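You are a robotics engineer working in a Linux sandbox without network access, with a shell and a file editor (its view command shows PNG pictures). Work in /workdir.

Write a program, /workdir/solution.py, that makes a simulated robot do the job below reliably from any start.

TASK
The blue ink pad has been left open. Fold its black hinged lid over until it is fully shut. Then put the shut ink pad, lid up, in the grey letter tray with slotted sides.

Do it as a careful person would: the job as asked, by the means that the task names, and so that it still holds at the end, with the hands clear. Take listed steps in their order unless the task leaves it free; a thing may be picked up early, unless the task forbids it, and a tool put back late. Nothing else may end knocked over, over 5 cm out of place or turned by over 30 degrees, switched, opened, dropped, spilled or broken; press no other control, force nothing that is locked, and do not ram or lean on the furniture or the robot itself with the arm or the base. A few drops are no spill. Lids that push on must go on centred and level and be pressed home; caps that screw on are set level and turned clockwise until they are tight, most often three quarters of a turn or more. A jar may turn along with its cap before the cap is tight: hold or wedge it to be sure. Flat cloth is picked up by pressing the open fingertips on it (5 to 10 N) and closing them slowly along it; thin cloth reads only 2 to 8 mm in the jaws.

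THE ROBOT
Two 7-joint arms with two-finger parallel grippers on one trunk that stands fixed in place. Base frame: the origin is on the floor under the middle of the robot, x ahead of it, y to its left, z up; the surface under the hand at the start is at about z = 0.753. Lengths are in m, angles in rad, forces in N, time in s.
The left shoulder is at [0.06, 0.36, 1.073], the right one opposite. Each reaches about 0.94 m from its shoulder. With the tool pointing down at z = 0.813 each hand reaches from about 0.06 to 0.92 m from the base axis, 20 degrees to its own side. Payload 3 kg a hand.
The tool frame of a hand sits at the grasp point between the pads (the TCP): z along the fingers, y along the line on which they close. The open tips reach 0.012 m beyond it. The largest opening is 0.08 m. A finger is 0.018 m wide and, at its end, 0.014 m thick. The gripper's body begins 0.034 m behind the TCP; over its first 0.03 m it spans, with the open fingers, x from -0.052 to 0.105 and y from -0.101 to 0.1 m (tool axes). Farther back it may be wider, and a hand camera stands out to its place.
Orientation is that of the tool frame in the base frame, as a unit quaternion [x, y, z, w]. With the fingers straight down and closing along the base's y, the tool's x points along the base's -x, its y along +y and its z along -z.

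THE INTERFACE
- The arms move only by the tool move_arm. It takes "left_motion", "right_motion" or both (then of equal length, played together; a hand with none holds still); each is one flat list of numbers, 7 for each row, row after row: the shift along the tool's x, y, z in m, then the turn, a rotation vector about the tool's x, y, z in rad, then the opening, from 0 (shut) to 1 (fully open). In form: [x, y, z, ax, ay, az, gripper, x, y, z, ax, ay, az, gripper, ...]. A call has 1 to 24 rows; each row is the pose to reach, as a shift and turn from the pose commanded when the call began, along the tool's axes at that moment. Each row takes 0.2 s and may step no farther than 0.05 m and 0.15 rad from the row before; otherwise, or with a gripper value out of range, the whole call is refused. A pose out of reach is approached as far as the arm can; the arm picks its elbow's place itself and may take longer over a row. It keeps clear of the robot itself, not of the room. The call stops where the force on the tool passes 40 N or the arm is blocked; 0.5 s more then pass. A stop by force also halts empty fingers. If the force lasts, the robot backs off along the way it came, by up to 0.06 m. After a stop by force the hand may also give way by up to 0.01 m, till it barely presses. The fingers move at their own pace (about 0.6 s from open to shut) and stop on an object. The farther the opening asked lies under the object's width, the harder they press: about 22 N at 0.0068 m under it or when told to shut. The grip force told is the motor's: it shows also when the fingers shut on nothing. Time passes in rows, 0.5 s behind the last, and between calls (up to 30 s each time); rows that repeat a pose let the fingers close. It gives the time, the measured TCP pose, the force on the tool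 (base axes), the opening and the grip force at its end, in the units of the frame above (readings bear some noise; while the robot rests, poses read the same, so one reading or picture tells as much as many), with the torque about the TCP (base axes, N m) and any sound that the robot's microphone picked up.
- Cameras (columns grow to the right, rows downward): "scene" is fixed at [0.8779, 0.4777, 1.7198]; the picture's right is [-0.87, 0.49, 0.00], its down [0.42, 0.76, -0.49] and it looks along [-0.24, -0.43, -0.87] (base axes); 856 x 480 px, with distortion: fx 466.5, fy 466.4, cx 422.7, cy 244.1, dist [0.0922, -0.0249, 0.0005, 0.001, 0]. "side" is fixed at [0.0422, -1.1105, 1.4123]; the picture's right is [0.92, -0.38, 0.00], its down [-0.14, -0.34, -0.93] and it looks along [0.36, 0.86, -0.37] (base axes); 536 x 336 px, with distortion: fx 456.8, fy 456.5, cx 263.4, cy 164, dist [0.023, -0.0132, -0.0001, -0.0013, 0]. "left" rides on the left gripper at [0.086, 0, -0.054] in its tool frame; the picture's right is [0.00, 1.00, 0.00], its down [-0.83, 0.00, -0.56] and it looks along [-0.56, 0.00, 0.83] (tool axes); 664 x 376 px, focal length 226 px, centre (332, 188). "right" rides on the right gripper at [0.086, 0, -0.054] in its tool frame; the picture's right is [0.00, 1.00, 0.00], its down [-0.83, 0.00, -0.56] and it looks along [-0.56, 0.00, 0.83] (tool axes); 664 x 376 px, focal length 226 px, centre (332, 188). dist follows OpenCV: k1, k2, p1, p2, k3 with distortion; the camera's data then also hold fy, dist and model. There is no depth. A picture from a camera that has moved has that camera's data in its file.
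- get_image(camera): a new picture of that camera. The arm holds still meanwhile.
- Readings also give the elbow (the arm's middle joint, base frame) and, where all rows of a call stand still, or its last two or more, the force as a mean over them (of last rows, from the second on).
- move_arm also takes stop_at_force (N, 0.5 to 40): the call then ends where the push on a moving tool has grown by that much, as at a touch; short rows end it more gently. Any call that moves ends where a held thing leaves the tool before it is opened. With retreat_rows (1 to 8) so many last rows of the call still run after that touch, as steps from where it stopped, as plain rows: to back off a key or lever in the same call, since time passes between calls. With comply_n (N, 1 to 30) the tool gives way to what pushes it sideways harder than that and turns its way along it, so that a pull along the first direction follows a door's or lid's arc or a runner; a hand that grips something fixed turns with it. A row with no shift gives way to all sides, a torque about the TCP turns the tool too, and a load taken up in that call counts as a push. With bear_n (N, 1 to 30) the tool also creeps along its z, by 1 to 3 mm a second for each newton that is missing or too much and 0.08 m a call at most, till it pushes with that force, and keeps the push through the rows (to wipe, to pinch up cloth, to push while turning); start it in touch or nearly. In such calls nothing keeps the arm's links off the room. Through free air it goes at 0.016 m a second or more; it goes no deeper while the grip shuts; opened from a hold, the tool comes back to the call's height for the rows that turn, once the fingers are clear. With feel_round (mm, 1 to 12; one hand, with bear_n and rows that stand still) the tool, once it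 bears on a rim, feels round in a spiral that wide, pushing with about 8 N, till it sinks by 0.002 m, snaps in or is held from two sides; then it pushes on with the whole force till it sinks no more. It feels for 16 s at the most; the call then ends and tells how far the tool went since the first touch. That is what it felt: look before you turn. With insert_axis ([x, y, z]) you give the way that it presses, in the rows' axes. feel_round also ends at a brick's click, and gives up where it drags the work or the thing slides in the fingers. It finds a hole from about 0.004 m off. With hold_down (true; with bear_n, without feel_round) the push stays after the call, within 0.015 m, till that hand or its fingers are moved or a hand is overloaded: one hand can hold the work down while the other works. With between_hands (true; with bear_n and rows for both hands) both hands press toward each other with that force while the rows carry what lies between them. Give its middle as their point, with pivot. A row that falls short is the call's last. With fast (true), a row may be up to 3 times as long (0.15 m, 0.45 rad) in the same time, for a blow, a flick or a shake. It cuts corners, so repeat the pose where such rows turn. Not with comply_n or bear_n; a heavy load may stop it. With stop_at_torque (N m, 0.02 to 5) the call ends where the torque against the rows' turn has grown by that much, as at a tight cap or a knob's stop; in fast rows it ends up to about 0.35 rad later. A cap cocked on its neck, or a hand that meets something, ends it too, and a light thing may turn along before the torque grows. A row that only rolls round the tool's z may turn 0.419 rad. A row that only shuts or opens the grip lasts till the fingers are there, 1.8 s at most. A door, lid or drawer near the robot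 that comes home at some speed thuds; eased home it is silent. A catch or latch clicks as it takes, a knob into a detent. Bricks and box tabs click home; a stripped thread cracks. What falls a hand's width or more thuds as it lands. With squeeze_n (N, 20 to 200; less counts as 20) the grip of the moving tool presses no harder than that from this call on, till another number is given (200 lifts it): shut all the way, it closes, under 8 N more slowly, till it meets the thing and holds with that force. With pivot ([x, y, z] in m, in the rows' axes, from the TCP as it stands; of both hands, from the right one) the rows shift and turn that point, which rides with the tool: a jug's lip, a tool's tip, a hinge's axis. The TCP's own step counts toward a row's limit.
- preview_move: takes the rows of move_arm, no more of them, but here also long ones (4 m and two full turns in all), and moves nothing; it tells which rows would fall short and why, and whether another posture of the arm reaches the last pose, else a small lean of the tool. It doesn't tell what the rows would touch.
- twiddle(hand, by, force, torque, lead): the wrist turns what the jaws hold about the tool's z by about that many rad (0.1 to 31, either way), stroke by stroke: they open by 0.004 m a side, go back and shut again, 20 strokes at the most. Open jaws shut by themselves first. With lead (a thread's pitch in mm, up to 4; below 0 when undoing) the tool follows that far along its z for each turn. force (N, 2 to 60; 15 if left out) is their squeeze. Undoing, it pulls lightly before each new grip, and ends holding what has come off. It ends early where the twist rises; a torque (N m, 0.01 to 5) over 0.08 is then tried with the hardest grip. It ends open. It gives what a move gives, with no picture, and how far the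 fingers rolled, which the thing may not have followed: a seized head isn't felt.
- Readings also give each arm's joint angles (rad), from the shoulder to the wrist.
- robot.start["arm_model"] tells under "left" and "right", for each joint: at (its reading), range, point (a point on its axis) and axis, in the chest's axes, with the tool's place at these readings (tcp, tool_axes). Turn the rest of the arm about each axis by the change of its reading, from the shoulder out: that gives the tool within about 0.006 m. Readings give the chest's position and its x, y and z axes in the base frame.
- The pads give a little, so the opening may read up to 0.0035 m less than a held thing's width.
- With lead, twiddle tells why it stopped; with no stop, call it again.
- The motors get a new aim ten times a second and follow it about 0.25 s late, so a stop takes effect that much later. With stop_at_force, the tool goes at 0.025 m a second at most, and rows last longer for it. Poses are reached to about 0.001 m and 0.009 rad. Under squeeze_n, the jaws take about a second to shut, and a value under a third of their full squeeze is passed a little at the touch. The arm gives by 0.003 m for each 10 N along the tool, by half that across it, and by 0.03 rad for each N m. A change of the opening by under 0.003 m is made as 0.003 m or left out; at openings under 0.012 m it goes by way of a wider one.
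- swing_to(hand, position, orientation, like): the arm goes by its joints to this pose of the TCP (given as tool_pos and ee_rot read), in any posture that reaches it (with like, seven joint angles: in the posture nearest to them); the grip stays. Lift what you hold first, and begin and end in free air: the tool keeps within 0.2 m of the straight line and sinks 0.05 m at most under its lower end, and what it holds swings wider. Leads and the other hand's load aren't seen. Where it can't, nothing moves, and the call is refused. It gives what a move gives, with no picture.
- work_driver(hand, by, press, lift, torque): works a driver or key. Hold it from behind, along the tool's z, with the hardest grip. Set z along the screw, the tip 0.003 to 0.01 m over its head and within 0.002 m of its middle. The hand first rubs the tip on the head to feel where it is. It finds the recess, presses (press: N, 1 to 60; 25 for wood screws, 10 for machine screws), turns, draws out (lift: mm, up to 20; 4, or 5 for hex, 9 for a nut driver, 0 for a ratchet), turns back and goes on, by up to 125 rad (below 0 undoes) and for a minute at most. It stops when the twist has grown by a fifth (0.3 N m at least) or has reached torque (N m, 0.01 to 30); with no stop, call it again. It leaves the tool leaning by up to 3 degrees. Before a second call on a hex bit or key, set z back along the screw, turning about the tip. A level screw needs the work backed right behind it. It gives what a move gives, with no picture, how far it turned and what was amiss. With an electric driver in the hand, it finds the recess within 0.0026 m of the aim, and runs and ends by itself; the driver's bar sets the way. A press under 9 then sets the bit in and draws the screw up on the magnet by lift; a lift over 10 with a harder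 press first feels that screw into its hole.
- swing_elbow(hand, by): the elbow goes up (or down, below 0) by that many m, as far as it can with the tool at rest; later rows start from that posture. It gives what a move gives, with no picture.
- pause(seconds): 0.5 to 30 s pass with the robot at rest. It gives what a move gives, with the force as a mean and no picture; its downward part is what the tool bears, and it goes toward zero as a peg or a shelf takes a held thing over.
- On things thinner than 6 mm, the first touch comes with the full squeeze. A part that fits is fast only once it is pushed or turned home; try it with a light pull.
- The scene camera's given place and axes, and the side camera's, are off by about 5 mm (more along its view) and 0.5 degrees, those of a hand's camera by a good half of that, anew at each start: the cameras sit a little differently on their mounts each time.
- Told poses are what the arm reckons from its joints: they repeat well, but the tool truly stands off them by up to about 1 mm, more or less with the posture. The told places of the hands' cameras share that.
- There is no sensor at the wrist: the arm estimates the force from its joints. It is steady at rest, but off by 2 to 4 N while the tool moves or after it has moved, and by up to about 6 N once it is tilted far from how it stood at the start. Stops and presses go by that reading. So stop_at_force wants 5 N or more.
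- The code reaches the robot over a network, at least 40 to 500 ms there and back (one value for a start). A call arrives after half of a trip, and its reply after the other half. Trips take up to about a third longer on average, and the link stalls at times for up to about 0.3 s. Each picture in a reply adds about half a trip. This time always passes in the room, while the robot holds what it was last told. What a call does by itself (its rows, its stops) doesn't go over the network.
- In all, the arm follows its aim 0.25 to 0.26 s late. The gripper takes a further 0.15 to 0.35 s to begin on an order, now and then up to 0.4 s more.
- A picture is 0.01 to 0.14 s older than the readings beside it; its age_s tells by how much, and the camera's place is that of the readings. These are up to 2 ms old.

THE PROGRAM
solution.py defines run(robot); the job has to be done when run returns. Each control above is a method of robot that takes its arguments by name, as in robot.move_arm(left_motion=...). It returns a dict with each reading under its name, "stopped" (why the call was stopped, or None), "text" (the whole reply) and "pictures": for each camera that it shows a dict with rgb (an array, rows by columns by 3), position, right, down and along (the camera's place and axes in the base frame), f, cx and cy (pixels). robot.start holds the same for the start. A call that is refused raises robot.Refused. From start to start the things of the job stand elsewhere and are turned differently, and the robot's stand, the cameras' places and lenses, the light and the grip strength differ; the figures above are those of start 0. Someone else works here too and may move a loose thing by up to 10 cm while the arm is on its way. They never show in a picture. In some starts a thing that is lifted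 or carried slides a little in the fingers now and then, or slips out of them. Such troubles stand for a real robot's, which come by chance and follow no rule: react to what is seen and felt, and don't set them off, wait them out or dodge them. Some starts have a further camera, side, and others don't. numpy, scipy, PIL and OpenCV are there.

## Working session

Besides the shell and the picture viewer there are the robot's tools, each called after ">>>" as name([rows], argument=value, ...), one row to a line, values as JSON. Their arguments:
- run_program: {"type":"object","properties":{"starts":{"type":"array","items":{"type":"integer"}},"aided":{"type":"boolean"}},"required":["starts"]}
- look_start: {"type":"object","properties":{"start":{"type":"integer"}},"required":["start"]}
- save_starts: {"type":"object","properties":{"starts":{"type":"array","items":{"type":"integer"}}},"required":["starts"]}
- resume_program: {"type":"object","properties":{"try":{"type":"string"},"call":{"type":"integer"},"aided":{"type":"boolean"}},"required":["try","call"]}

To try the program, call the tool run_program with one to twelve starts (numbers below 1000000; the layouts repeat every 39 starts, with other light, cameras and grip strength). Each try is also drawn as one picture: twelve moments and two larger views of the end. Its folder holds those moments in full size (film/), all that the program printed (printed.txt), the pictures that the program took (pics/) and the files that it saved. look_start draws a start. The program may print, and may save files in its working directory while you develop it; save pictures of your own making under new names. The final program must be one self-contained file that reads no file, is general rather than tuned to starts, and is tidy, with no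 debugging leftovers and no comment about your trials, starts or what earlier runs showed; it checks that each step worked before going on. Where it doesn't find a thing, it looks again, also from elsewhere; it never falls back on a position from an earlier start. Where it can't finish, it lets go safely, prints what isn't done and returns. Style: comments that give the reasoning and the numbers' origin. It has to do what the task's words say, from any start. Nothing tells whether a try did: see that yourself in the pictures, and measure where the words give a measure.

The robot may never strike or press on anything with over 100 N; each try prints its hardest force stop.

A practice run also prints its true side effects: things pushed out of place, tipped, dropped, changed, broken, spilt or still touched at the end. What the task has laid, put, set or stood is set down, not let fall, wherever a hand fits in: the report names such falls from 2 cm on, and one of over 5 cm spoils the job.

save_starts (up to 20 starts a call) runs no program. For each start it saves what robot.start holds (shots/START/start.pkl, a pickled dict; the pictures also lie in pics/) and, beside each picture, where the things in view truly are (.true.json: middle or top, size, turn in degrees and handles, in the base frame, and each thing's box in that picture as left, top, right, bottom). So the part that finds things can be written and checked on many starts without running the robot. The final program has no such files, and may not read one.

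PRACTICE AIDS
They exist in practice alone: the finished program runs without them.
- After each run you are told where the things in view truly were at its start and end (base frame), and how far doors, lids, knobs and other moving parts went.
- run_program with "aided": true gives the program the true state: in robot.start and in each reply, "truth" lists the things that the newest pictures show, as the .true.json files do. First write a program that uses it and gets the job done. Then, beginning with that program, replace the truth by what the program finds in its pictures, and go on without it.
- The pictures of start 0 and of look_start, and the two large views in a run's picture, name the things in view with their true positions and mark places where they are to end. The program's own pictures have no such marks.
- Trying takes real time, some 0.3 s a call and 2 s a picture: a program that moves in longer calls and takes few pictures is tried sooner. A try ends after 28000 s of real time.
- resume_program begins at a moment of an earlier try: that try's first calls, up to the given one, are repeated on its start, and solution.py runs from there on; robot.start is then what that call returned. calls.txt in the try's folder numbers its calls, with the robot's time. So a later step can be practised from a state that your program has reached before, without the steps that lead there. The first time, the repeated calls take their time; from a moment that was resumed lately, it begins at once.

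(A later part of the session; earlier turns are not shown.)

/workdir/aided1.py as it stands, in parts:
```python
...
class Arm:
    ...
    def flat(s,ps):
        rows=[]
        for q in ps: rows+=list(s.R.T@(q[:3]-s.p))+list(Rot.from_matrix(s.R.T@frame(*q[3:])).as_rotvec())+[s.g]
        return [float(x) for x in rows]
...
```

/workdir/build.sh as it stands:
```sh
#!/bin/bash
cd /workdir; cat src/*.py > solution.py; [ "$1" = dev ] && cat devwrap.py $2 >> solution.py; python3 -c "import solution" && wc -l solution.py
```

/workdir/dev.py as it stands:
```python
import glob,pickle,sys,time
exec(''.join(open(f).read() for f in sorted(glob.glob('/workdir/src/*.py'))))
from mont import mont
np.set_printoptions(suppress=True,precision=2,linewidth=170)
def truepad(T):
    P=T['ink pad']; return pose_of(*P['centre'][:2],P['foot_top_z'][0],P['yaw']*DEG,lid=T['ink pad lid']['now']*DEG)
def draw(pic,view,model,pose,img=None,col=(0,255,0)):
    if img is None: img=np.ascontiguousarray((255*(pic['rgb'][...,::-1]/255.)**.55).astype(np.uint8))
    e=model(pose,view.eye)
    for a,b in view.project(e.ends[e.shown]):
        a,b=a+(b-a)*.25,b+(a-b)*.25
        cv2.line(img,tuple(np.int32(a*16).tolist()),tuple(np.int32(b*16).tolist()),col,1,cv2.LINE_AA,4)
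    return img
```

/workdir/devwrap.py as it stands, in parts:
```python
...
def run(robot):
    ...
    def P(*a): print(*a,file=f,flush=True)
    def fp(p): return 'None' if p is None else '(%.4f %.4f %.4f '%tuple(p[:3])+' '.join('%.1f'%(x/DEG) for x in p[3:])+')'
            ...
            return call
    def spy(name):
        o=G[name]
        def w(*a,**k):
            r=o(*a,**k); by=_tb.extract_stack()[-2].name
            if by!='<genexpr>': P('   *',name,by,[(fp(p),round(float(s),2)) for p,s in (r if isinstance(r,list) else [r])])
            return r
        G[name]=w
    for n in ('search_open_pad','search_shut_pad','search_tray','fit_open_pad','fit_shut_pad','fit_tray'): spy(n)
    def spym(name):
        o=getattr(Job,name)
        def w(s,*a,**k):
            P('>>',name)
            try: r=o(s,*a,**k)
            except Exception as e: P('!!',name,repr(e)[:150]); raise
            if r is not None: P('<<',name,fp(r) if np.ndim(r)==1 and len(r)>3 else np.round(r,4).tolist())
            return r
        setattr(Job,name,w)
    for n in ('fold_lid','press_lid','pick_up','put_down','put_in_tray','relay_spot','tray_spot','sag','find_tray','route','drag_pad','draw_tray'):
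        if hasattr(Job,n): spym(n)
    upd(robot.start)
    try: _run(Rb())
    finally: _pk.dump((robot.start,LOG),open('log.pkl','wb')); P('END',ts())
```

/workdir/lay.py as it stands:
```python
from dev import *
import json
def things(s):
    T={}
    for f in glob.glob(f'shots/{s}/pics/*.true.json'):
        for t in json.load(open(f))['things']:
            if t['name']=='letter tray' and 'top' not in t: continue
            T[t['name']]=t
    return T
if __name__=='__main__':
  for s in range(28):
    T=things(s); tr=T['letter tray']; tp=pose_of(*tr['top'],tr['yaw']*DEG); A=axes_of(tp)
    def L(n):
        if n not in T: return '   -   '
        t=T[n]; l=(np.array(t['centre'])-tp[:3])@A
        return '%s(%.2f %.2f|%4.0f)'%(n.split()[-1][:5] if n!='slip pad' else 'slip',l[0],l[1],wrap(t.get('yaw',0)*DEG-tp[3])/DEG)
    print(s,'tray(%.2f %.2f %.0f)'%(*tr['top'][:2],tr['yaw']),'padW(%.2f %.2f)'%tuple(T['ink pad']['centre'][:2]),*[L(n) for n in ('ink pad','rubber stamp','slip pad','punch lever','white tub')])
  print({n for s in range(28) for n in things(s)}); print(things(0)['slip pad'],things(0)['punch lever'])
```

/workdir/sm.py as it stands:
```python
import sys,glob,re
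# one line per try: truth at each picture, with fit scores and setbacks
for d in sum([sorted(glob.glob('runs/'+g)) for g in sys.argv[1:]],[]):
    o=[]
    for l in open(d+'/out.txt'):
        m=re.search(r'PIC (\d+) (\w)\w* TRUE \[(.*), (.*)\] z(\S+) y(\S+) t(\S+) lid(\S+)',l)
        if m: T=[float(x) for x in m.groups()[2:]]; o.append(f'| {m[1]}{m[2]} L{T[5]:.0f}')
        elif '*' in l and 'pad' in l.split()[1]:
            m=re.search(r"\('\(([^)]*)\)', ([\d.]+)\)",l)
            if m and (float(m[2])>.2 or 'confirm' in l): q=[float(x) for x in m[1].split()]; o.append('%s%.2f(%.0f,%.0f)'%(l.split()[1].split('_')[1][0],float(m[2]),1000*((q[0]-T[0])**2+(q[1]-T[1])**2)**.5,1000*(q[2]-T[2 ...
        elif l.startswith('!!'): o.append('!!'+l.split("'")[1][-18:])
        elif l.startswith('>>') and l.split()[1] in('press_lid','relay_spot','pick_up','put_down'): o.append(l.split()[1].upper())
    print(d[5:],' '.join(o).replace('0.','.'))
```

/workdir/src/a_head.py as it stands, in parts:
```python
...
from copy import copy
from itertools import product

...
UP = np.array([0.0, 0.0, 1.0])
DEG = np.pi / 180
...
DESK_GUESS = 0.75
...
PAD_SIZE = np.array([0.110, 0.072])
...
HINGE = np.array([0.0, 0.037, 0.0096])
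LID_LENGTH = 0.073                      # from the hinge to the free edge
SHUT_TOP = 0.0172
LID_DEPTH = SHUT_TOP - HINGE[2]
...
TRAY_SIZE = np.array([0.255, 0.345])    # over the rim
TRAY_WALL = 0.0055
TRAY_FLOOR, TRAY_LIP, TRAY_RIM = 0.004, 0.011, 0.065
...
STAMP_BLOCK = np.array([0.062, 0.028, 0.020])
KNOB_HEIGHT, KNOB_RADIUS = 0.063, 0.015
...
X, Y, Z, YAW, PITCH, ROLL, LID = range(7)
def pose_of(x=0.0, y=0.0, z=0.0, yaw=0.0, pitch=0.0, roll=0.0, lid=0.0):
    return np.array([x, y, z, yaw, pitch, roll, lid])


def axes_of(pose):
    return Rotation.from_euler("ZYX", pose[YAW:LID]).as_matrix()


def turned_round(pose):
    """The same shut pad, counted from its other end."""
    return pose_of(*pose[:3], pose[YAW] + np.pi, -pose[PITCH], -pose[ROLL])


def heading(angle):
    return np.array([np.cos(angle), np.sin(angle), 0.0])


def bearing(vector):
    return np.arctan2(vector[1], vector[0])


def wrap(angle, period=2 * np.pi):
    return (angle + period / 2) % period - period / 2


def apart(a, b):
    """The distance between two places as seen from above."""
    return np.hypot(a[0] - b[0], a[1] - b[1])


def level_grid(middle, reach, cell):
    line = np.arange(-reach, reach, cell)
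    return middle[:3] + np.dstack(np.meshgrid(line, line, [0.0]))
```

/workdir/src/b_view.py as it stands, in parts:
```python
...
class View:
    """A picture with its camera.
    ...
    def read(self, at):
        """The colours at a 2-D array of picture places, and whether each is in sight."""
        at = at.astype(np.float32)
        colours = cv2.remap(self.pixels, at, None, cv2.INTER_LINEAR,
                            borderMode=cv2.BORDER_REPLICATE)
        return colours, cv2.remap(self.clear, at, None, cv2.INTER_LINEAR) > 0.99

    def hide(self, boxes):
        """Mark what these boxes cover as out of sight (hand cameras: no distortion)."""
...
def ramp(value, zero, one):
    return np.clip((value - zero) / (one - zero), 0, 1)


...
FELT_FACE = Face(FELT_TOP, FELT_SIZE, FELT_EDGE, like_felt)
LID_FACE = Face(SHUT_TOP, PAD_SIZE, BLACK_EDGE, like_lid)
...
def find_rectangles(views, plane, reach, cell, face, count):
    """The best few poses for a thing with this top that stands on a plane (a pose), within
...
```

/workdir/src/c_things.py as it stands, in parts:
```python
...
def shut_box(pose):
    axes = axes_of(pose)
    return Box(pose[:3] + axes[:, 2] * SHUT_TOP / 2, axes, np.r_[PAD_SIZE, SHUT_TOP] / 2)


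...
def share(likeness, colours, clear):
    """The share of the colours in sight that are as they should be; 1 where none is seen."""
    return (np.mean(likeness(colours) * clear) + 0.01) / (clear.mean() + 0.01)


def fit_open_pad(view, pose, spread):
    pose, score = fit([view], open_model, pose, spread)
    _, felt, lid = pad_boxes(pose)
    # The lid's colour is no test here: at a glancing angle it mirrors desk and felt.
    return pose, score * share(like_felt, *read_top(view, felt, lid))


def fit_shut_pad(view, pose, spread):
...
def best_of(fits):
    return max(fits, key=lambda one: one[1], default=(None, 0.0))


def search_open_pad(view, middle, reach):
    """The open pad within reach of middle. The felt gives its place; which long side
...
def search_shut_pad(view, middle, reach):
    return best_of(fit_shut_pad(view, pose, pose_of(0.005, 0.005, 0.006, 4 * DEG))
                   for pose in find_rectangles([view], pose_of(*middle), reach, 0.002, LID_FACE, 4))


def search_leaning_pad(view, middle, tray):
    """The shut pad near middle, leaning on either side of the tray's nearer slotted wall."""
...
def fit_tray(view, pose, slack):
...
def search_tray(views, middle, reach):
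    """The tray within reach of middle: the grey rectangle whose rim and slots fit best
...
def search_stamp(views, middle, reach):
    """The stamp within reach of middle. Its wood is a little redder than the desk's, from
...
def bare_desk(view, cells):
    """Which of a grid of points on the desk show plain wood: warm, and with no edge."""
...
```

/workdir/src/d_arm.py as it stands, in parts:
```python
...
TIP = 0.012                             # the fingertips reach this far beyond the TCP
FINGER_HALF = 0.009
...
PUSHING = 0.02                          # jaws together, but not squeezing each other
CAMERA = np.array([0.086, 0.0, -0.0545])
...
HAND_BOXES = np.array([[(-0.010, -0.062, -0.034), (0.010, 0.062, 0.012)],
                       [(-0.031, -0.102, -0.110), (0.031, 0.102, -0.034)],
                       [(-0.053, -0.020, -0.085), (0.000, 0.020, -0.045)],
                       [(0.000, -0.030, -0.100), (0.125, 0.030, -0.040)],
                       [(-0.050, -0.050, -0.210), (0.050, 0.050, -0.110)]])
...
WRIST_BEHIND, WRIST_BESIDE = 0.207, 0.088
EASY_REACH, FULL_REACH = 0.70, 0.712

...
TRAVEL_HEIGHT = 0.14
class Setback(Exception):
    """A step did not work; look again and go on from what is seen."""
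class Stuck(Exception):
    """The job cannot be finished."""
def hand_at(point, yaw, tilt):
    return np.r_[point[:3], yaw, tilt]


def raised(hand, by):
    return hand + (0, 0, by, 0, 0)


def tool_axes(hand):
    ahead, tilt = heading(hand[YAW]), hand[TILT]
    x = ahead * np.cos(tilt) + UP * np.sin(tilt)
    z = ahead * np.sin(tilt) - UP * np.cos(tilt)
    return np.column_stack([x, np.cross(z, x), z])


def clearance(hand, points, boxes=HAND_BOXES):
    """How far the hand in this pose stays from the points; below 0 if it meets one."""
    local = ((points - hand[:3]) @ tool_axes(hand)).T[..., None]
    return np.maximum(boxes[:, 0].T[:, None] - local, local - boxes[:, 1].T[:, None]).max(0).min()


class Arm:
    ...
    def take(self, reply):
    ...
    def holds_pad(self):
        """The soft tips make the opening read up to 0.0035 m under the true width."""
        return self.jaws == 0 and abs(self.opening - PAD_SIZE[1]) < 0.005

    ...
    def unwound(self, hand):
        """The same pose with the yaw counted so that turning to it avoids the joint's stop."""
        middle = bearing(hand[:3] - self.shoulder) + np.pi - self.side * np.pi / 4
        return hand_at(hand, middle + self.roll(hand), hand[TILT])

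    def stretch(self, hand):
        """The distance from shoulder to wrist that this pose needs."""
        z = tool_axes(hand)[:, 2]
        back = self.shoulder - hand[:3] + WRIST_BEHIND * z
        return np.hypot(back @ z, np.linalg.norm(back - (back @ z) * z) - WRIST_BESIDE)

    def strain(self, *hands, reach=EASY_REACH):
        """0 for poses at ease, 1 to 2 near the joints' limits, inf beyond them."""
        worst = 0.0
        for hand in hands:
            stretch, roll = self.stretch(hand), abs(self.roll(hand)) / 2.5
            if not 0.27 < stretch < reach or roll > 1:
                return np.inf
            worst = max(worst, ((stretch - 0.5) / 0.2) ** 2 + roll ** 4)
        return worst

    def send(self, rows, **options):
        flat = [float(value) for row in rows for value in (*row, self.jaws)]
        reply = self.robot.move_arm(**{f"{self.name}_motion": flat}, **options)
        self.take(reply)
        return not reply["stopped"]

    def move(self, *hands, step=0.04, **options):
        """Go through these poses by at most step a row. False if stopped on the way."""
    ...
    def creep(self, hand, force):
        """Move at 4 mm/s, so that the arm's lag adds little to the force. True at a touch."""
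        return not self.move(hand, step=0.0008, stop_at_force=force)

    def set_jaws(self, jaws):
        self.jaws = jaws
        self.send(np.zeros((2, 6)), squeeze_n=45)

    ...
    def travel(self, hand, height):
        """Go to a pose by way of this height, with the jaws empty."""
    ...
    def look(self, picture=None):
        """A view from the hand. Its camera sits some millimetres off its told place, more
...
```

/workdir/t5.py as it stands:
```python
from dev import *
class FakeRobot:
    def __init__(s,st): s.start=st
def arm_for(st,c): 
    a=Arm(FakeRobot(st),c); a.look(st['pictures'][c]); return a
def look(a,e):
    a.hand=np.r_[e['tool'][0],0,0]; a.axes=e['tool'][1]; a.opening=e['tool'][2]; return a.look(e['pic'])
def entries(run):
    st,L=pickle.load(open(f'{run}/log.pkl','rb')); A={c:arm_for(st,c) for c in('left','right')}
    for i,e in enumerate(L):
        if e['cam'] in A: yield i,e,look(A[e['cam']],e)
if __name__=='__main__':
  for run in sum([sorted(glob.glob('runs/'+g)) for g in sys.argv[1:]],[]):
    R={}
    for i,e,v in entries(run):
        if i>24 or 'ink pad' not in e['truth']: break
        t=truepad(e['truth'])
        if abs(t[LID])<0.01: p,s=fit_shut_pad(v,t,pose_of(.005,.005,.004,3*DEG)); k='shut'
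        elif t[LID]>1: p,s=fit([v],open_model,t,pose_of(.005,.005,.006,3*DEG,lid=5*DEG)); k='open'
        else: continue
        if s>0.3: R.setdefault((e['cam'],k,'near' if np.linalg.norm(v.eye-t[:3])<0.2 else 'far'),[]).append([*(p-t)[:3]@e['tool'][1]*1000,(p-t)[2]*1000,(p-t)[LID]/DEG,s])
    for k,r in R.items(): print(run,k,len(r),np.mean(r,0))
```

```bash
cd /workdir && cat > ed.py <<'E'
def sub(path,a,b,cnt=1):
    s=open(path).read(); assert a in s,(path,a[:60]); open(path,'w').write(s.replace(a,b,cnt))
def between(path,a,b,new):
    s=open(path).read(); i=s.index(a); j=s.index(b,i) if b else len(s); open(path,'w').write(s[:i]+new+s[j:])
A,B,C,D,J=['/workdir/src/'+n+'.py' for n in('a_head','b_view','c_things','d_arm','e_job')]
E
python3 - <<'E'
from ed import *
between(C,'''    clear = ndimage.binary_erosion(clear, iterations=3''','def best_of(','''    clear = ndimage.binary_erosion(clear, iterations=2)
    if clear.mean() < 0.3:
        return pose, 0.0
    # Under a lamp's glare the lid is as light as the paper slips, which are of its size.
    # But their print leaves fine marks of 0.065 or more; the camera's grain stays under 0.035.
    marks = ndimage.black_tophat(cv2.GaussianBlur(np.exp(colours[..., 0]), (0, 0), 0.7), 3)
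    plain = ramp(np.percentile(marks[clear], 98), 0.075, 0.04)
    return pose, score * plain * share(like_lid, colours, clear)


''')
E
cat > src/e_job.py <<'E'
# ---------------------------------------------------------------------------
# The job
# ---------------------------------------------------------------------------

# A way to hold the pad by its long sides: the hand's tilt, and how far the fingers are
# from the pad's middle towards the camera's side.
Hold = namedtuple("Hold", "tilt ahead")

# A tilt of 33 degrees reaches 0.08 m farther than fingers straight down, which the tray
# needs; it also lifts the camera over the tray's walls and points it straight down.
# The other holds are for a pad in a tight place; beyond them the hand meets pad or desk.
BEST_HOLD = Hold(33 * DEG, 0.0)
TILTS = np.array([-11, 0, 11, 22, 33, 40]) * DEG
HOLDS = [Hold(*hold) for hold in product(TILTS, (-0.04, -0.02, 0.0, 0.02, 0.04))]

# A true outline scores 0.4 to 0.8; wood grain and shadows stay under 0.25, but an ink
# stain taken for the felt, or a crosswise fit of the tray, can score 0.37.
FOUND, SURELY_FOUND = 0.3, 0.4

# The part of the desk that the arms reach, as a circle.
WORK_MIDDLE, WORK_RADIUS = (0.65, 0.0), 0.55

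# Heights over a grip pose: the fingertips 0.01 m over the lid, and the pad's underside
# clear of the stamp and the tray's rim even when it has slid down in the fingers.
HOVER, CARRY = SHUT_TOP + 0.009, 0.095

# Three rounds of looking and acting do the job when nothing goes wrong; each slip costs another.
ROUNDS = 30

# One way of doing a step: the arm, poses that it goes through, a cost, and the step's own details.
Option = namedtuple("Option", "arm hands cost details", defaults=(0, None))


def is_leaning(pad):
    """Half on the pad of slips it slopes by 6 degrees, which counts as flat."""
    return axes_of(pad)[2, 2] < np.cos(12 * DEG)


def room_in_tray(tray, pad):
    """The least gap between the pad and the tray's walls; below 0 if it is not inside."""
    corners = np.array(list(product((-0.5, 0.5), repeat=2))) * PAD_SIZE @ axes_of(pad)[:, :2].T
    local = (pad[:3] + corners - tray[:3]) @ axes_of(tray)
    return np.min(TRAY_SIZE / 2 - TRAY_WALL - abs(local[:, :2]))


def tray_points(tray):
    """Points on the tray's walls. The one farthest from the robot may have the room's
    wall right behind it, so it is taken as tall."""
    corners = np.array([(-1, -1), (1, -1), (1, 1), (-1, 1), (-1, -1)]) * (TRAY_SIZE - TRAY_WALL) / 2
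    corners = tray[:3] + corners @ axes_of(tray)[:, :2].T
    heights = [TRAY_LIP, TRAY_RIM, TRAY_RIM, TRAY_RIM]
    heights[np.argmax((corners[:-1] + corners[1:])[:, :2] @ tray[:2])] = 0.2
    return np.concatenate([np.linspace(a, b, 30) + z * UP for a, b, top in zip(corners, corners[1:], heights)
                           for z in np.arange(top, 0, -0.02)])


def stamp_points(stamp):
    """Points on a cone round the stamp, since its turn is not known for sure."""
    levels = np.linspace((STAMP_BLOCK[0] / 2, STAMP_BLOCK[2]), (KNOB_RADIUS, KNOB_HEIGHT + KNOB_RADIUS), 4)
    return np.array([stamp[:3] + radius * heading(angle) + z * UP
                     for radius, z in levels for angle in np.arange(12) * np.pi / 6])


def lid_pusher(pad, angle, turn, aside, overlap=0.012):
    """The pose of upright, shut fingers that push the lid, at this angle, from behind.
    While it leans back, its edge rides on their side; past upright, their tips ride on
    its back. Either way they reach past the edge by the overlap. The hand is turned
    against the pad by turn, and shifted along the hinge by aside."""
    along, outward = np.array([(0, -np.cos(angle), np.sin(angle)), (0, np.sin(angle), np.cos(angle))])
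    tips = HINGE + LID_LENGTH * along + LID_DEPTH * outward - overlap * (UP if angle > np.pi / 2 else along)
    tcp = (aside, tips[Y] + FINGER_HALF, max(tips[Z], 0.004) + TIP)
    return hand_at(pad[:3] + axes_of(pad) @ tcp, pad[YAW] + turn, 0)


def grip_on(pad, hold):
    """The hand's pose for this hold, with the camera towards the pad's x and the
    fingertips' lowest corner 1.5 mm over the pad's underside."""
    axes, slant = axes_of(pad), hold.tilt + pad[PITCH]
    height = TIP * np.cos(slant) + FINGER_HALF * abs(np.sin(slant)) + 0.0015
    return hand_at(pad[:3] + axes @ (hold.ahead, 0, height), bearing(axes[:, 1]) - np.pi / 2, hold.tilt)


class Job:
    def __init__(self, robot):
        self.robot = robot
        self.arms = [Arm(robot, "left"), Arm(robot, "right")]
        self.arm = self.arms[0]
        self.desk = DESK_GUESS
        self.pad = self.tray = self.stamp = None
        self.hint = None            # where to look for the pad first
        self.false_alarms = 0
        self.misses = []            # grip poses that did not take the pad
        self.latched = False
        self.set_down = False       # the pad was last let go lying flat, not lost on the way
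        pictures = robot.start["pictures"]
        self.first_views = ([View(pictures["scene"]) if "scene" in pictures else self.scene()]
                            + [arm.look(pictures.get(arm.name)) for arm in self.arms])

    def scene(self):
        return View(self.robot.get_image(camera="scene")["pictures"]["scene"])

    def on_desk(self, place):
        return np.r_[place[:2], self.desk]

    def obstacles(self):
        """Points on the things that the hand has to keep clear of, as far as they are known."""
        things = ((self.tray, tray_points), (self.stamp, stamp_points))
        return np.concatenate([np.zeros((0, 3))] + [points(pose) for pose, points in things if pose is not None])

    # -- Choosing and moving a hand ------------------------------------------

    def ranked(self, options):
        """The options that are in reach and clear of things, the best first. Changing
        arms takes time, and under 0.02 m of room is a risk; both count as a strain."""
        obstacles, rated = self.obstacles(), []
        for option in options:
            cost = option.cost + option.arm.strain(*option.hands) + 1.5 * (option.arm is not self.arm)
            if np.isfinite(cost):
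                room = min(clearance(hand, obstacles) for hand in option.hands)
                if room > TRAY_WALL:
                    rated.append((cost + 6 * ramp(room, 0.02, 0), option))
        return [option for _, option in sorted(rated, key=lambda pair: pair[0])]

    def choose(self, options):
        """Take the best option, and clear the other arm away for it."""
        for option in self.ranked(options):
            self.arm = option.arm
            self.make_room(option.hands[0])
            return option
        raise Setback("neither hand gets to the place")

    def make_room(self, place):
        """Fold the idle arm up, swung outwards till it is two hands' widths from place."""
        idle = self.arms[self.arm is self.arms[0]]
        for swing in idle.side * np.arange(0, 80, 15) * DEG:
            rest = hand_at(idle.shoulder + 0.33 * heading(swing) + 0.08 * UP, swing + np.pi, 0)
            if apart(rest, place) > 0.45:
                break
        if idle.hand[Z] < rest[Z] - 0.02 or apart(idle.hand, place) < min(apart(rest, place), 0.45) - 0.04:
            idle.travel(rest, self.desk + TRAVEL_HEIGHT + 0.04)

    def look_at(self, place, distance=0.25):
        """A view of a place on the desk from above."""
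        place = self.on_desk(place)
        sight = np.array([-0.375, 0.0, 0.927])      # tool axes: mid-picture, above the fingers
        options = []
        for arm, tilt, turn in product(self.arms, (15 * DEG, 33 * DEG), np.arange(-4, 4) * np.pi / 4):
            hand = hand_at(place, arm.hand[YAW] + turn, tilt)
            hand[:3] -= tool_axes(hand) @ (CAMERA + distance * sight)
            options.append(Option(arm, [hand], np.linalg.norm((arm.unwound(hand) - arm.hand)[3:])))
        arm, (hand,), *_ = self.choose(options)
        arm.jaws = 1.0
        arm.travel(hand, self.desk + TRAVEL_HEIGHT)
        return arm.look()

    def views_over(self, places, distance=0.25):
        """(place, view) for the given places, then for a grid over the whole work area."""
        for place in chain(places, product((0.4, 0.6, 0.8), (-0.35, 0.0, 0.3))):
            try:
                yield self.on_desk(place), self.look_at(place, distance)
            except Setback:
                continue

    # -- Finding things ------------------------------------------------------

    def find_tray(self):
        """The scene camera is too coarsely placed to set the pad down by; it only
        helps to pick the tray out."""
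        fits = search_tray(self.first_views, self.on_desk(WORK_MIDDLE), WORK_RADIUS)
        tray, score = best_of(fits[1:])
        if score > SURELY_FOUND:
            self.tray = tray
        else:
            self.seek_tray([best_of(fits)[0]] if fits else [])

    def seek_tray(self, places):
        for place, view in self.views_over(places, 0.33):
            tray, score = best_of(search_tray([view], place, 0.25))
            if score > SURELY_FOUND:
                self.tray = tray
                return
        raise Stuck("the letter tray was not found")

    def confirm_tray(self, view):
        """Refine the tray's pose by a close view. False if it is not seen there."""
        tray, score = fit_tray(view, self.tray, 0.012)
        if score < 0.5:             # a fit that is off by one slot scores up to 0.47
            tray, score = best_of([(tray, score + 0.05), *search_tray([view], self.on_desk(self.tray), 0.12)])
        if score > SURELY_FOUND:
            self.tray = tray
        return score > SURELY_FOUND

    def find_stamp(self, view):
        """Look for it on the way from pad to tray; if it is elsewhere it does not matter."""
        stamp, score = search_stamp([*self.first_views, view], self.on_desk((self.pad + self.tray) / 2), 0.25)
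        if score > FOUND and apart(stamp, self.pad) > PAD_SIZE[1]:
            self.stamp = stamp

    def pad_places(self):
        """Likely places of the pad, the cheapest to come by first."""
        if self.hint is not None:
            yield self.hint
        views = self.first_views if self.hint is None else [self.arm.look(), self.scene()]
        for face in (LID_FACE, FELT_FACE) if self.latched else (FELT_FACE, LID_FACE):
            yield from find_rectangles(views, pose_of(*WORK_MIDDLE, self.desk), WORK_RADIUS, 0.004, face, 3)

    def pad_in_view(self, view, place):
        """The pad's pose if it lies near place, however its lid stands; else None."""
        opened, open_score = search_open_pad(view, place, 0.16)
        pad, score = search_shut_pad(view, place, 0.16)
        # The inside of an open lid looks much like a shut pad, so the felt counts for more.
        if open_score > max(SURELY_FOUND, 0.75 * score):
            return opened
        if self.latched and not self.set_down and abs(room_in_tray(self.tray, pose_of(*place)) + 0.05) < 0.15:
            # It may have fallen on the tray's wall. With two more angles free, any fit gains a little.
            leaning, leaning_score = search_leaning_pad(view, place, self.tray)
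            if leaning_score - 0.04 > max(score, FOUND) and is_leaning(leaning):
                return leaning
        if score > FOUND:
            if self.pad is not None:
                # The outline does not show the hinge's side; it is where it was last seen.
                pad[YAW] = self.pad[YAW] + wrap(pad[YAW] - self.pad[YAW], np.pi)
            return pad
        if self.pad is not None and not self.latched:
            # A lid that stands ajar hides most of the felt.
            ajar, score = fit_open_pad(view, pose_of(*self.pad[:LID], 35 * DEG),
                                       pose_of(0.008, 0.008, 0.005, 5 * DEG, lid=15 * DEG))
            if score > SURELY_FOUND:
                return ajar
        return None

    def find_pad(self):
        """Look till the pad is found, and return the view that shows it."""
        for place, view in self.views_over(self.pad_places()):
            pad = self.pad_in_view(view, place)
            if pad is None:
                continue
            if self.pad is None:
                self.desk = pad[Z]
            elif apart(pad, self.pad) > 0.008:
                self.false_alarms = 0
            self.pad = self.hint = pad
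            self.latched &= pad[LID] == 0
            return view
        raise Stuck("the ink pad was not found")

    def confirm_pad(self, slack):
        """Check from where the hand is that nobody has moved the pad, and refine its pose."""
        view = self.arm.look()
        lean = 4 * DEG * is_leaning(self.pad)
        spread = pose_of(slack / 2, slack / 2, 0.004, 3 * DEG, lean, lean)
        if self.pad[LID] > 0:
            pad, score = fit_open_pad(view, self.pad, spread + pose_of(lid=slack / 2 / LID_LENGTH))
        else:
            pad, score = fit_shut_pad(view, self.pad, spread)
        if score > FOUND and apart(pad, self.pad) < slack:
            self.pad = self.hint = pad
        elif self.false_alarms < 2:
            # After two alarms with the pad found unmoved, it is the view that is poor.
            self.false_alarms += 1
            raise Setback("the ink pad is not where it was")

    def pad_in_tray(self):
        return not is_leaning(self.pad) and room_in_tray(self.tray, self.pad) > -0.01

    # -- Shutting the lid ----------------------------------------------------

    def pushes(self):
        """(arm, turn, aside, cost) for each way of pushing the lid. The fingers push with
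        a flat flank; the camera's is better, as the pad stays in sight. Off the middle
        they could spin the pad, so that is only for getting past something beside it."""
        for arm, turn, aside in product(self.arms, (-np.pi / 2, np.pi / 2), (0.0, -0.03, 0.03)):
            yield arm, turn, aside, (turn > 0) + 3 * (aside != 0)

    def fold_lid(self):
        pad, options = self.pad, []
        back = heading(pad[YAW] + np.pi / 2)
        upright = np.pi / 2
        for arm, *push, cost in self.pushes():
            behind = lid_pusher(pad, max(pad[LID], upright), *push, 0.02)
            behind[:3] += 0.018 * back
            # A trailing camera has to be tipped up to see the lid from above it.
            above = hand_at(np.r_[behind[:2], pad[Z] + TRAVEL_HEIGHT], behind[YAW], (push[0] > 0) * 20 * DEG)
            sweep = [lid_pusher(pad, angle * DEG, *push) for angle in (25, 0)]
            options.append(Option(arm, [above, behind, *sweep], cost, push))
        arm, (above, behind, *_), _, push = self.choose(options)

        arm.jaws = PUSHING
        arm.travel(above, self.desk + TRAVEL_HEIGHT)
        self.confirm_pad(0.008)
        if not arm.move(behind, step=0.004, stop_at_force=8) and arm.hand[Z] > behind[Z] + 0.008:
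            raise Setback("the fingers met something behind the lid")

        if pad[LID] > upright:
            # The edge sticks to the rubber, so a level push would only shove the light pad
            # along. The fingers climb more than the edge has to, and lift it by friction.
            arm.move(lid_pusher(pad, pad[LID], *push, 0.02), lid_pusher(pad, upright, *push, 0.009),
                     step=0.008)
            self.pad = pad + pose_of(*-0.004 * back, lid=upright + 4 * DEG - pad[LID])
            self.confirm_pad(0.014)

        # The catch begins to resist at 3 degrees; the last 18 are left to a slow touch.
        arm.clicked = False
        arm.move(*(lid_pusher(self.pad, angle, *push) for angle in np.linspace(82, 18, 9) * DEG),
                 step=0.012, stop_at_force=10)
        shut = lid_pusher(self.pad, 0, *push)
        if apart(arm.hand, shut) > 0.015:
            raise Setback("the lid resisted on the way")
        self.press_home(shut)

    def press_lid(self):
        """For a lid that lies down but is not known to have clicked shut."""
        arm, (shut,), *_ = self.choose(Option(arm, [lid_pusher(self.pad, 0, *push)], cost)
                                       for arm, *push, cost in self.pushes())
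        arm.jaws, arm.clicked = PUSHING, False
        arm.travel(raised(shut, 0.025), self.desk + TRAVEL_HEIGHT)
        self.press_home(shut)

    def press_home(self, shut):
        """Press near the free edge, harder and harder, till the catch takes (25 N at most).
        The arm gives by 0.3 mm for each newton, and the lid's height is good to 0.01 m."""
        arm = self.arm
        for force in (6, 12, 20, 28):
            touched = arm.creep(raised(shut, -0.01 - 0.0003 * force), force)
            if arm.clicked:
                break
            if not touched:
                raise Setback("the fingers missed the lid")
        # A lid that bears the whole press lying flat, with no click, was home already.
        self.latched = arm.clicked or abs(arm.hand[Z] - shut[Z]) < 0.006

    # -- Where to grip the pad and where to put it -----------------------------

    def grips(self):
        """Options for gripping the pad, with the pad counted from the matching end and the hold."""
        for pad in (self.pad, turned_round(self.pad)):
            lid = pad[:3] + np.linspace((-0.055, 0, SHUT_TOP), (0.055, 0, SHUT_TOP), 12) @ axes_of(pad).T
            for hold in HOLDS:
                grip = grip_on(pad, hold)
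                # Level jaws cannot span a pad that leans sideways.
                if abs(pad[ROLL]) > 20 * DEG or clearance(grip, lid, HAND_BOXES[1:]) < 0.002:
                    continue
                missed = sum(np.allclose(grip[:3], miss[:3], atol=0.008)
                             and np.allclose(wrap(grip[3:] - miss[3:]), 0, atol=0.1) for miss in self.misses)
                # One miss may be chance. Of holds that work, one near the middle is the surest.
                cost = (4 * abs(hold.tilt + pad[PITCH] - BEST_HOLD.tilt) + 60 * abs(hold.ahead) + missed ** 2)
                for arm in self.arms:
                    yield Option(arm, [grip, raised(grip, CARRY)], cost, (pad, hold))

    def tray_spot(self, arm, hold):
        """The hand's pose to set the pad down in the tray clear of its walls, or None.
        Room beyond 0.03 m is worth nothing, so then the arm stays less stretched."""
        tray, obstacles, spots = self.tray, self.obstacles(), []
        places = tray[:3] + np.array(list(product(np.linspace(-0.06, 0.06, 41), np.linspace(-0.06, 0.06, 9),
                                                  [TRAY_FLOOR]))) @ axes_of(tray).T
        for yaw in tray[YAW] + np.arange(4) * np.pi / 2:
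            offset = grip_on(pose_of(yaw=yaw), hold)
            for place in places:
                hand = offset + np.r_[place, 0, 0]
                if np.isfinite(arm.strain(hand, raised(hand, CARRY))):
                    room = min(clearance(hand, obstacles), room_in_tray(tray, pose_of(*place, yaw)))
                    if room > TRAY_WALL:
                        spots.append((hand, min(room, 0.03) - 0.1 * arm.stretch(hand)))
        return best_of(spots)[0]

    def desk_spot(self, hold, taker):
        """The hand's pose to leave the pad on a bare place of the desk, turned so that
        the taker, which reaches the tray, can get the best hold of it there."""
        cells = level_grid(self.on_desk(self.pad), 0.45, 0.004)
        local = (cells - self.pad[:3]) @ axes_of(self.pad)
        bare = np.all(abs(local[..., :2]) < PAD_SIZE / 2 + 0.015, -1)
        for view in (*self.first_views, self.arm.look(), self.scene()):
            bare |= bare_desk(view, cells)
        # Pad and open fingers cover a square of 0.15 m.
        clutter = ndimage.uniform_filter(1.0 - bare, 38, mode="constant", cval=1)
        obstacles, spots = self.obstacles(), []
        for place, cluttered in zip(cells[::5, ::5].reshape(-1, 3), clutter[::5, ::5].ravel()):
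            pad = pose_of(*place, bearing(place - taker.shoulder))
            taken = grip_on(pad, BEST_HOLD)
            if cluttered > 0.5 or taker.stretch(taken) > EASY_REACH - 0.03 or clearance(taken, obstacles) < 0.03:
                continue
            for given in (grip_on(pad, hold), grip_on(turned_round(pad), hold)):
                strain = self.arm.strain(given, raised(given, CARRY)) + taker.strain(taken)
                if np.isfinite(strain) and clearance(given, obstacles) > 0.03:
                    spots.append((given, -3 * cluttered - apart(place, self.pad) - 0.03 * strain))
        return best_of(spots)[0]

    def plan_move(self, taker):
        """The best grip and where to go with it: into the tray if any grip gets there."""
        def levelled(option):
            """The hold with the pad turned level, or as near to that as the hand may tilt."""
            pad, hold = option.details
            return hold._replace(tilt=np.clip(hold.tilt + pad[PITCH], TILTS[0], TILTS[-1]))

        options = self.ranked(self.grips())
        for option in options[:12]:
            spot = self.tray_spot(option.arm, levelled(option))
            if spot is not None:
                return self.choose([option]), levelled(option), spot, True
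        for option in options[:3]:
            self.choose([option])
            spot = self.desk_spot(levelled(option), taker)
            if spot is not None:
                return option, levelled(option), spot, False
        return None
E
echo
```

```text
(no output)
```

```bash
cd /workdir && python3 - <<'E'
from ed import *
between(J,'    def plan_move(self, taker):',None,'''    def plan_move(self, takers):
        """Choose a grip and where to go with it: into the tray if any grip gets there, else
        to the desk for a new hold. Returns (pad, hold, spot, whether in the tray) or None."""
        options = self.ranked(self.grips())
        for option in options:
            if option.arm in takers:
                spot = self.tray_spot(option.arm, levelled(*option.details))
                if spot is not None:
                    return *self.choose([option]).details, spot, True
        for option in options[:3]:
            spot = self.desk_spot(levelled(*self.choose([option]).details), takers[0])
            if spot is not None:
                return *option.details, spot, False
        return None

    # -- Moving the pad ------------------------------------------------------

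    def pick_up(self, hold):
        """Grip and lift the pad. Returns the pose in which it was gripped."""
        arm = self.arm
        hover = HOVER / max(np.cos(self.pad[PITCH]), 0.5)
        arm.jaws = 1.0
        arm.travel(raised(grip_on(self.pad, hold), hover), self.desk + TRAVEL_HEIGHT)
        # The jaws have 4 mm to spare on each side, so aim by a look from right above the lid.
        self.confirm_pad(0.01)
        grip = grip_on(self.pad, hold)
        self.misses.append(grip)
        arm.move(raised(grip, hover - 0.005), step=0.005)
        if not arm.move(grip, step=0.0012, stop_at_force=6):
            # Half of the pad's side is enough to hold it by, should a tip land on the slips.
            if arm.hand[Z] > grip[Z] + SHUT_TOP / 2:
                raise Setback("a finger came down on something")
            arm.move(raised(arm.hand, 0.001))
        arm.set_jaws(0.0)
        if not arm.holds_pad():
            raise Setback("the jaws did not close on the ink pad")
        self.misses, self.set_down = [], False
        self.carry(raised(grip, CARRY), step=0.02)
        return grip

    def carry(self, *hands, **options):
        """Move with the pad. False if stopped by a touch."""
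        free = self.arm.move(*hands, **options)
        self.hint = self.arm.hand
        if not self.arm.holds_pad():
            raise Setback("the ink pad slipped out of the fingers")
        return free

    def carry_over(self, spot):
        """Take the lifted pad to above a spot. It is turned in the first half of the way,
        so that it crosses the tray's wall squarely, and is not carried over the stamp."""
        start = self.arm.hand
        end = raised(spot, max(CARRY, start[Z] - spot[Z]))
        via = hand_at((start + end) / 2, *end[3:])
        if self.stamp is not None:
            way = np.linspace(start, end, 50)
            nearest = np.argmin(apart(way.T, self.stamp))
            if 0 < nearest < len(way) - 1 and apart(way[nearest], self.stamp) < STAMP_BERTH:
                via[:2] = (self.stamp[:3] + STAMP_BERTH * heading(bearing(way[nearest, :2] - self.stamp[:2])))[:2]
        self.make_room(spot)
        self.carry(via, end)

    def put_down(self, spot):
        """Lower the pad till it rests, and only then let go."""
        arm = self.arm
        self.carry(raised(spot, SHUT_TOP + 0.003), step=0.005, stop_at_force=7)
        # An early stop is either noise in the force or a pad that has slid or swivelled in
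        # the fingers. A firmer push gets past the first and lays the second flat.
        for force in (5, 9, 13):
            touched = not self.carry(raised(spot, -0.008), step=0.001, stop_at_force=force)
            if not touched or arm.hand[Z] < spot[Z] + 0.005:
                break
        if arm.hand[Z] > spot[Z] + SHUT_TOP:
            raise Setback("something is in the way of setting the ink pad down")
        arm.set_jaws(1.0)
        arm.move(raised(arm.hand, HOVER), step=0.008)

    def put_in_tray(self, hold, spot):
        arm = self.arm
        for _ in range(3):
            self.carry_over(spot)
            view = arm.look()
            # The pad hides part of the view; the margins allow for its having slid.
            under = arm.hand[:3] - grip_on(pose_of(yaw=spot[YAW]), hold)[:3]
            held = shut_box(pose_of(*under, spot[YAW]))
            view.hide([held._replace(half=held.half + (0.008, 0.003, 0.003))])
            spot = self.tray_spot(arm, hold) if self.confirm_tray(view) else None
            if spot is None:
                self.tray_in_doubt = True
                raise Setback("the letter tray is not where it was")
            if apart(spot, arm.hand) < 0.03:
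                break
        self.carry(raised(spot, TRAY_RIM + 0.01), step=0.015)
        self.put_down(spot)

    def drag_pad(self):
        """No grip clears what stands beside the pad: put the fingertips on its lid and
        draw it away. Their rubber holds better than the pad does on the desk."""
        obstacles = self.obstacles()
        away = heading(bearing(self.pad[:3] - obstacles[np.argmin(apart(obstacles.T, self.pad))]))
        normal = axes_of(self.pad)[:, 2]
        point = self.pad[:3] + SHUT_TOP * normal + 0.02 * (away - (away @ normal) * normal)
        options = [Option(arm, [grip_on(pose_of(*point + way * away, yaw), Hold(tilt, 0)) for way in (0, 0.06)])
                   for arm, yaw, tilt in product(self.arms, np.arange(24) * 15 * DEG, TILTS)]
        if not self.ranked(options):
            raise Stuck("neither hand gets at the ink pad")
        arm, (start, end), *_ = self.choose(options)
        arm.jaws = PUSHING
        arm.travel(raised(start, 0.02), self.desk + TRAVEL_HEIGHT)
        arm.creep(raised(start, -0.008), 5)
        arm.move(raised(end, arm.hand[Z] - end[Z]), step=0.005, bear_n=7)
        self.hint = arm.hand
        self.clear_hand()

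    def move_pad(self):
        farthest = Hold(TILTS[-1], 0.0)
        takers = [arm for arm in self.arms if self.tray_spot(arm, farthest) is not None]
        if self.tray_in_doubt or not takers:
            self.seek_tray([self.tray])
            self.tray_in_doubt = False
            if all(self.tray_spot(arm, farthest) is None for arm in self.arms):
                raise Stuck("neither arm reaches into the letter tray")
            return
        plan = self.plan_move(takers)
        if plan is None:
            self.drag_pad()
            return
        self.pad, hold, spot, in_tray = plan
        grip = self.pick_up(hold)
        try:
            if in_tray:
                self.put_in_tray(levelled(plan[0], hold), spot)
            else:
                self.carry_over(spot)
                self.put_down(spot)
            # One that was taken up leaning may not have lain quite flat when it was let go.
            self.set_down = not is_leaning(self.pad)
        finally:
            if self.arm.holds_pad():
                # Whatever went wrong, the place it came from is known to take it.
                self.carry(raised(self.arm.hand, grip[Z] + CARRY - self.arm.hand[Z]), step=0.02)
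                self.carry_over(grip)
                self.put_down(grip)

    # -- The whole -----------------------------------------------------------

    def next_step(self):
        """Look at the pad and do what it needs next. True once it needs nothing."""
        view = self.find_pad()
        if self.tray is None:
            self.find_tray()
            self.find_stamp(view)
        elif apart(self.pad, self.tray) < 0.3:
            self.confirm_tray(view)
        if self.pad[LID] > 0:
            self.fold_lid()
        elif not self.latched:
            self.press_lid()
        elif self.set_down and self.pad_in_tray():
            return True
        else:
            self.move_pad()
        self.false_alarms = 0
        return False

    def clear_hand(self):
        """Let go, and lift the hand straight out of the work."""
        arm = self.arm
        if arm.jaws == 0:
            arm.set_jaws(1.0)
        arm.move(raised(arm.hand, max(self.desk + TRAVEL_HEIGHT - arm.hand[Z], 0)), step=0.02)

    def work(self):
        for _ in range(ROUNDS):
            try:
                if self.next_step():
                    return
            except (Setback, self.robot.Refused) as trouble:
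                print(f"Looking again: {trouble}.")
                self.clear_hand()
        raise Stuck("too many steps went wrong")


def run(robot):
    job = Job(robot)
    try:
        job.work()
        print("Done: the ink pad lies shut, lid up, in the letter tray.")
    except Stuck as reason:
        job.clear_hand()
        undone = "the ink pad is not set down in the tray"
        print(f"Not done: {'' if job.latched else 'the lid is not shut and '}{undone}; {reason}.")
''')
sub(J,'class Job:','''def levelled(pad, hold):
    """The hold once the pad is turned level, or as near to that as the hand may tilt."""
    return hold._replace(tilt=np.clip(hold.tilt + pad[PITCH], TILTS[0], TILTS[-1]))


class Job:''')
sub(J,'''# Three rounds of looking''','''# The pad's way keeps half the hand's width and a margin from the stamp.
STAMP_BERTH = 0.125

# Three rounds of looking''')
sub(J,'''        self.latched = False
        self.set_down''','''        self.tray_in_doubt = False
        self.latched = False
        self.set_down''')
sub(J,"abs(room_in_tray(self.tray, pose_of(*place)) + 0.05) < 0.15","apart(place, self.tray) < 0.3")
sub(A,'from itertools import product','from itertools import chain, product')
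sub(D,'.max(0).min()','.max(0).min(initial=1)')
between(D,'    def strain(self','    def send(','''    def strain(self, *hands):
        """0 for poses at ease, 1 to 5 near the joints' limits, inf beyond them."""
        worst = 0.0
        for hand in hands:
            stretch, roll = self.stretch(hand), abs(self.roll(hand)) / 2.5
            if not 0.27 < stretch < FULL_REACH or roll > 1:
                return np.inf
            worst = max(worst, ((stretch - 0.5) / 0.2) ** 2 + 3 * ramp(stretch, EASY_REACH, FULL_REACH) + roll ** 4)
        return worst

''')
sub('devwrap.py',"'search_tray','fit_open_pad'","'search_leaning_pad','search_stamp','search_tray','fit_open_pad'")
sub('devwrap.py',"if r is not None: P('<<',name,fp(r) if np.ndim(r)==1 and len(r)>3 else np.round(r,4).tolist())","if name=='plan_move' and r: P('<< plan',s.arm.name,'tilt %.0f ahead %.2f'%(r[1].tilt/DEG,r[1].ahead),fp(r[2]),r[3])")
sub('devwrap.py',"'relay_spot','tray_spot','sag','find_tray','route','drag_pad','draw_tray'","'desk_spot','plan_move','drag_pad'")
sub('sm.py',"'relay_spot',","'desk_spot','drag_pad',")
E
cat > t16.py <<'E'
from lay import *
from t5 import *
for s in range(28):
    S=pickle.load(open(f'shots/{s}/start.pkl','rb')); T=things(s); j=Job(FakeRobot(S)); tr=T['letter tray']
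    j.tray=pose_of(*tr['top'][:2],tr['top'][2]-.004,(tr['yaw']+180*(s==23))*DEG); j.stamp=pose_of(*T['rubber stamp']['centre'][:2],j.tray[2]); j.pad=truepad(T); j.pad[LID]=0; j.desk=j.pad[Z]
    j.make_room=lambda p:None; t0=time.process_time(); o=[]
    for a in j.arms:
      for h in (BEST_HOLD,Hold(40*DEG,0)):
        sp=j.tray_spot(a,h); o.append('-' if sp is None else '%.0f/%.3f'%(1000*clearance(sp,j.obstacles()),a.stretch(sp)))
    t1=time.process_time(); R=j.ranked(j.grips())
    print(s,*o,len(R),R[0].arm.name,'%.0f %.2f'%(R[0].details[1].tilt/DEG,R[0].details[1].ahead),'%.1f %.1f'%(t1-t0,time.process_time()-t1),[(round(r.details[1].tilt/DEG),r.details[1].ahead) for r in R if r.arm.name=='left'][:1])
E
python3 t16.py
```

```text
0 30/0.711 26/0.712 - - 49 left 33 0.00 0.4 0.0 [(33, 0.0)]
1 27/0.712 23/0.699 - - 70 left 33 0.00 0.3 0.0 [(33, 0.0)]
2 30/0.662 31/0.668 - - 60 left 33 0.00 0.5 0.0 [(33, 0.0)]
3 7/0.711 9/0.707 - - 107 left 33 0.00 0.3 0.1 [(33, 0.0)]
4 30/0.666 31/0.672 - - 100 left 33 0.00 0.4 0.1 [(33, 0.0)]
5 30/0.667 31/0.674 - - 104 left 33 0.00 0.4 0.1 [(33, 0.0)]
6 25/0.710 24/0.711 - - 26 right 33 0.00 0.3 0.0 []
7 30/0.647 31/0.654 - - 58 left 33 0.00 0.5 0.0 [(33, 0.0)]
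8 30/0.710 26/0.711 - - 118 left 33 0.00 0.3 0.1 [(33, 0.0)]
9 30/0.657 31/0.664 - - 79 left 33 0.00 0.5 0.0 [(33, 0.0)]
10 30/0.683 31/0.690 - - 117 left 33 0.00 0.4 0.1 [(33, 0.0)]
11 30/0.673 31/0.679 10/0.709 9/0.702 44 left 33 0.00 0.5 0.0 [(33, 0.0)]
12 30/0.651 31/0.657 - - 60 left 33 0.00 0.5 0.0 [(33, 0.0)]
13 23/0.704 23/0.705 - - 63 right 33 0.00 0.3 0.0 [(-11, 0.02)]
14 30/0.610 31/0.613 - - 81 left 33 0.00 0.5 0.0 [(33, 0.0)]
15 23/0.702 23/0.703 - - 73 right 33 0.00 0.3 0.0 [(0, 0.0)]
16 - - 23/0.710 22/0.710 64 left 33 0.00 0.3 0.0 [(33, 0.0)]
17 30/0.650 31/0.656 8/0.710 9/0.709 49 left 33 0.00 0.5 0.0 [(33, 0.0)]
18 30/0.676 31/0.682 - - 93 left 33 0.00 0.4 0.0 [(33, 0.0)]
19 17/0.707 15/0.711 - - 120 left 33 0.00 0.3 0.1 [(33, 0.0)]
20 30/0.697 31/0.702 23/0.711 22/0.711 108 left 33 0.00 0.4 0.1 [(33, 0.0)]
21 30/0.672 31/0.678 12/0.710 9/0.699 100 left 33 0.00 0.5 0.1 [(33, 0.0)]
22 30/0.641 31/0.647 - - 89 left 33 0.00 0.5 0.0 [(33, 0.0)]
23 30/0.656 31/0.664 - - 66 left 33 0.00 0.5 0.0 [(33, 0.0)]
24 30/0.699 31/0.705 7/0.711 9/0.712 59 left 33 0.00 0.4 0.0 [(33, 0.0)]
25 23/0.711 22/0.712 - - 60 left 33 0.00 0.3 0.0 [(33, 0.0)]
26 30/0.641 31/0.647 - - 56 left 33 0.00 0.5 0.0 [(33, 0.0)]
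27 30/0.618 31/0.621 - - 30 right 33 0.00 0.5 0.0 []
```

```bash
cd /workdir && python3 - <<'E'
from ed import *
between(J,'    def tray_spot(self','    def desk_spot(','''    def tray_spot(self, arm, hold):
        """The hand's pose to set the pad down in the tray clear of its walls, or None.
        Room is worth less the more there is, and nothing beyond 0.03 m. The tray's ends
        are used only if the reach calls for it, since a pad could slide out of the open one."""
        tray, obstacles, spots = self.tray, self.obstacles(), []
        axes = axes_of(tray)
        for yaw in tray[YAW] + np.arange(4) * np.pi / 2:
            offset = grip_on(pose_of(yaw=yaw), hold)
            for x, y in product(np.linspace(-0.06, 0.06, 41), np.linspace(-0.12, 0.12, 13)):
                place = tray[:3] + axes @ (x, y, TRAY_FLOOR)
                hand = offset + (*place, 0, 0)
                strain = arm.strain(hand, raised(hand, CARRY))
                if np.isfinite(strain):
                    room = min(clearance(hand, obstacles), room_in_tray(tray, pose_of(*place, yaw)))
                    if room > TRAY_WALL:
                        spots.append((hand, np.sqrt(ramp(room, 0, 0.03)) - 0.1 * strain - 30 * y ** 2))
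        return best_of(spots)[0]

''')
sub(D,'0.70, 0.712','0.70, 0.715')
sub('t16.py',"'%.0f/%.3f'%(1000*clearance(sp,j.obstacles()),a.stretch(sp))","'%.0f/%.3f/%.2f'%(1000*clearance(sp,j.obstacles()),a.stretch(sp),((sp-j.tray[:5])[:3]@axes_of(j.tray))[1])")
sub('t16.py','range(28)','(0,1,2,3,6,11,16,19,24,25)')
E
python3 t16.py
cat > inject.py <<'E'

# ---- dev only: let go on purpose near the tray's wall, to test the recovery
ROUNDS=18
DROPS=2; DRANGE=(-0.07,0.09)
_co=Job.carry_over
def _inj(s,spot):
    if not hasattr(s,'rng'): s.rng=np.random.default_rng(int(abs(s.robot.start['left_tool_pos'][0])*1e4)+SEED); s.nd=0
    A=axes_of(s.tray); lx=lambda h:((h[:3]-s.tray[:3])@A)[0]
    if s.nd>=DROPS or abs(lx(spot))>0.12 or abs(lx(s.arm.hand))<0.13:
        if s.nd>=DROPS or abs(lx(spot))>0.12: return _co(s,spot)
        h=raised(spot,CARRY); h[:3]+=A[:,0]*(0.25-lx(spot))+A[:,1]*0.08; s.carry(h)
    s.nd+=1; d=s.rng.uniform(*DRANGE); arm=s.arm; oc=s.carry
    def car(via,end):
        os=arm.send
        def send(rows,**o):
            flat=[]; j=0.
            for r in rows:
                if j==0 and abs(lx(arm.hand[:3]+arm.axes@r[:3]))-0.125<d: j=1.
                flat+=[*map(float,r),j]
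            arm.jaws=j; rep=arm.robot.move_arm(**{arm.name+'_motion':flat}); arm.take(rep); return True
        arm.send=send
        try: return oc(via,end)
        finally: del arm.send
    s.carry=car
    try: _co(s,spot)
    finally: del s.carry
Job.carry_over=_inj
SEED=0
E
./build.sh dev inject.py
```

```text
0 22/0.700/-0.04 19/0.700/-0.04 - - 49 left 33 0.00 0.5 0.0 [(33, 0.0)]
1 27/0.704/-0.04 26/0.704/-0.04 - - 72 left 33 0.00 0.5 0.0 [(33, 0.0)]
2 30/0.673/0.00 31/0.679/-0.00 - 6/0.713/0.06 60 left 33 0.00 0.6 0.0 [(33, 0.0)]
3 10/0.714/-0.06 8/0.707/-0.04 - - 107 left 33 0.00 0.4 0.1 [(33, 0.0)]
6 27/0.705/-0.04 24/0.704/-0.04 - - 27 right 33 0.00 0.5 0.0 []
11 30/0.686/0.00 31/0.691/0.00 7/0.701/0.06 8/0.701/0.04 44 left 33 0.00 0.7 0.0 [(33, 0.0)]
16 - 6/0.714/-0.10 17/0.704/0.04 15/0.704/0.04 64 left 33 0.00 0.5 0.0 [(33, 0.0)]
19 15/0.704/-0.06 9/0.699/-0.02 - - 120 left 33 0.00 0.5 0.1 [(33, 0.0)]
24 27/0.701/-0.02 28/0.698/-0.04 7/0.711/0.06 6/0.701/0.06 59 left 33 0.00 0.6 0.0 [(33, 0.0)]
25 17/0.698/-0.06 9/0.695/-0.02 - - 60 left 33 0.00 0.5 0.0 [(33, 0.0)]
1395 solution.py
```

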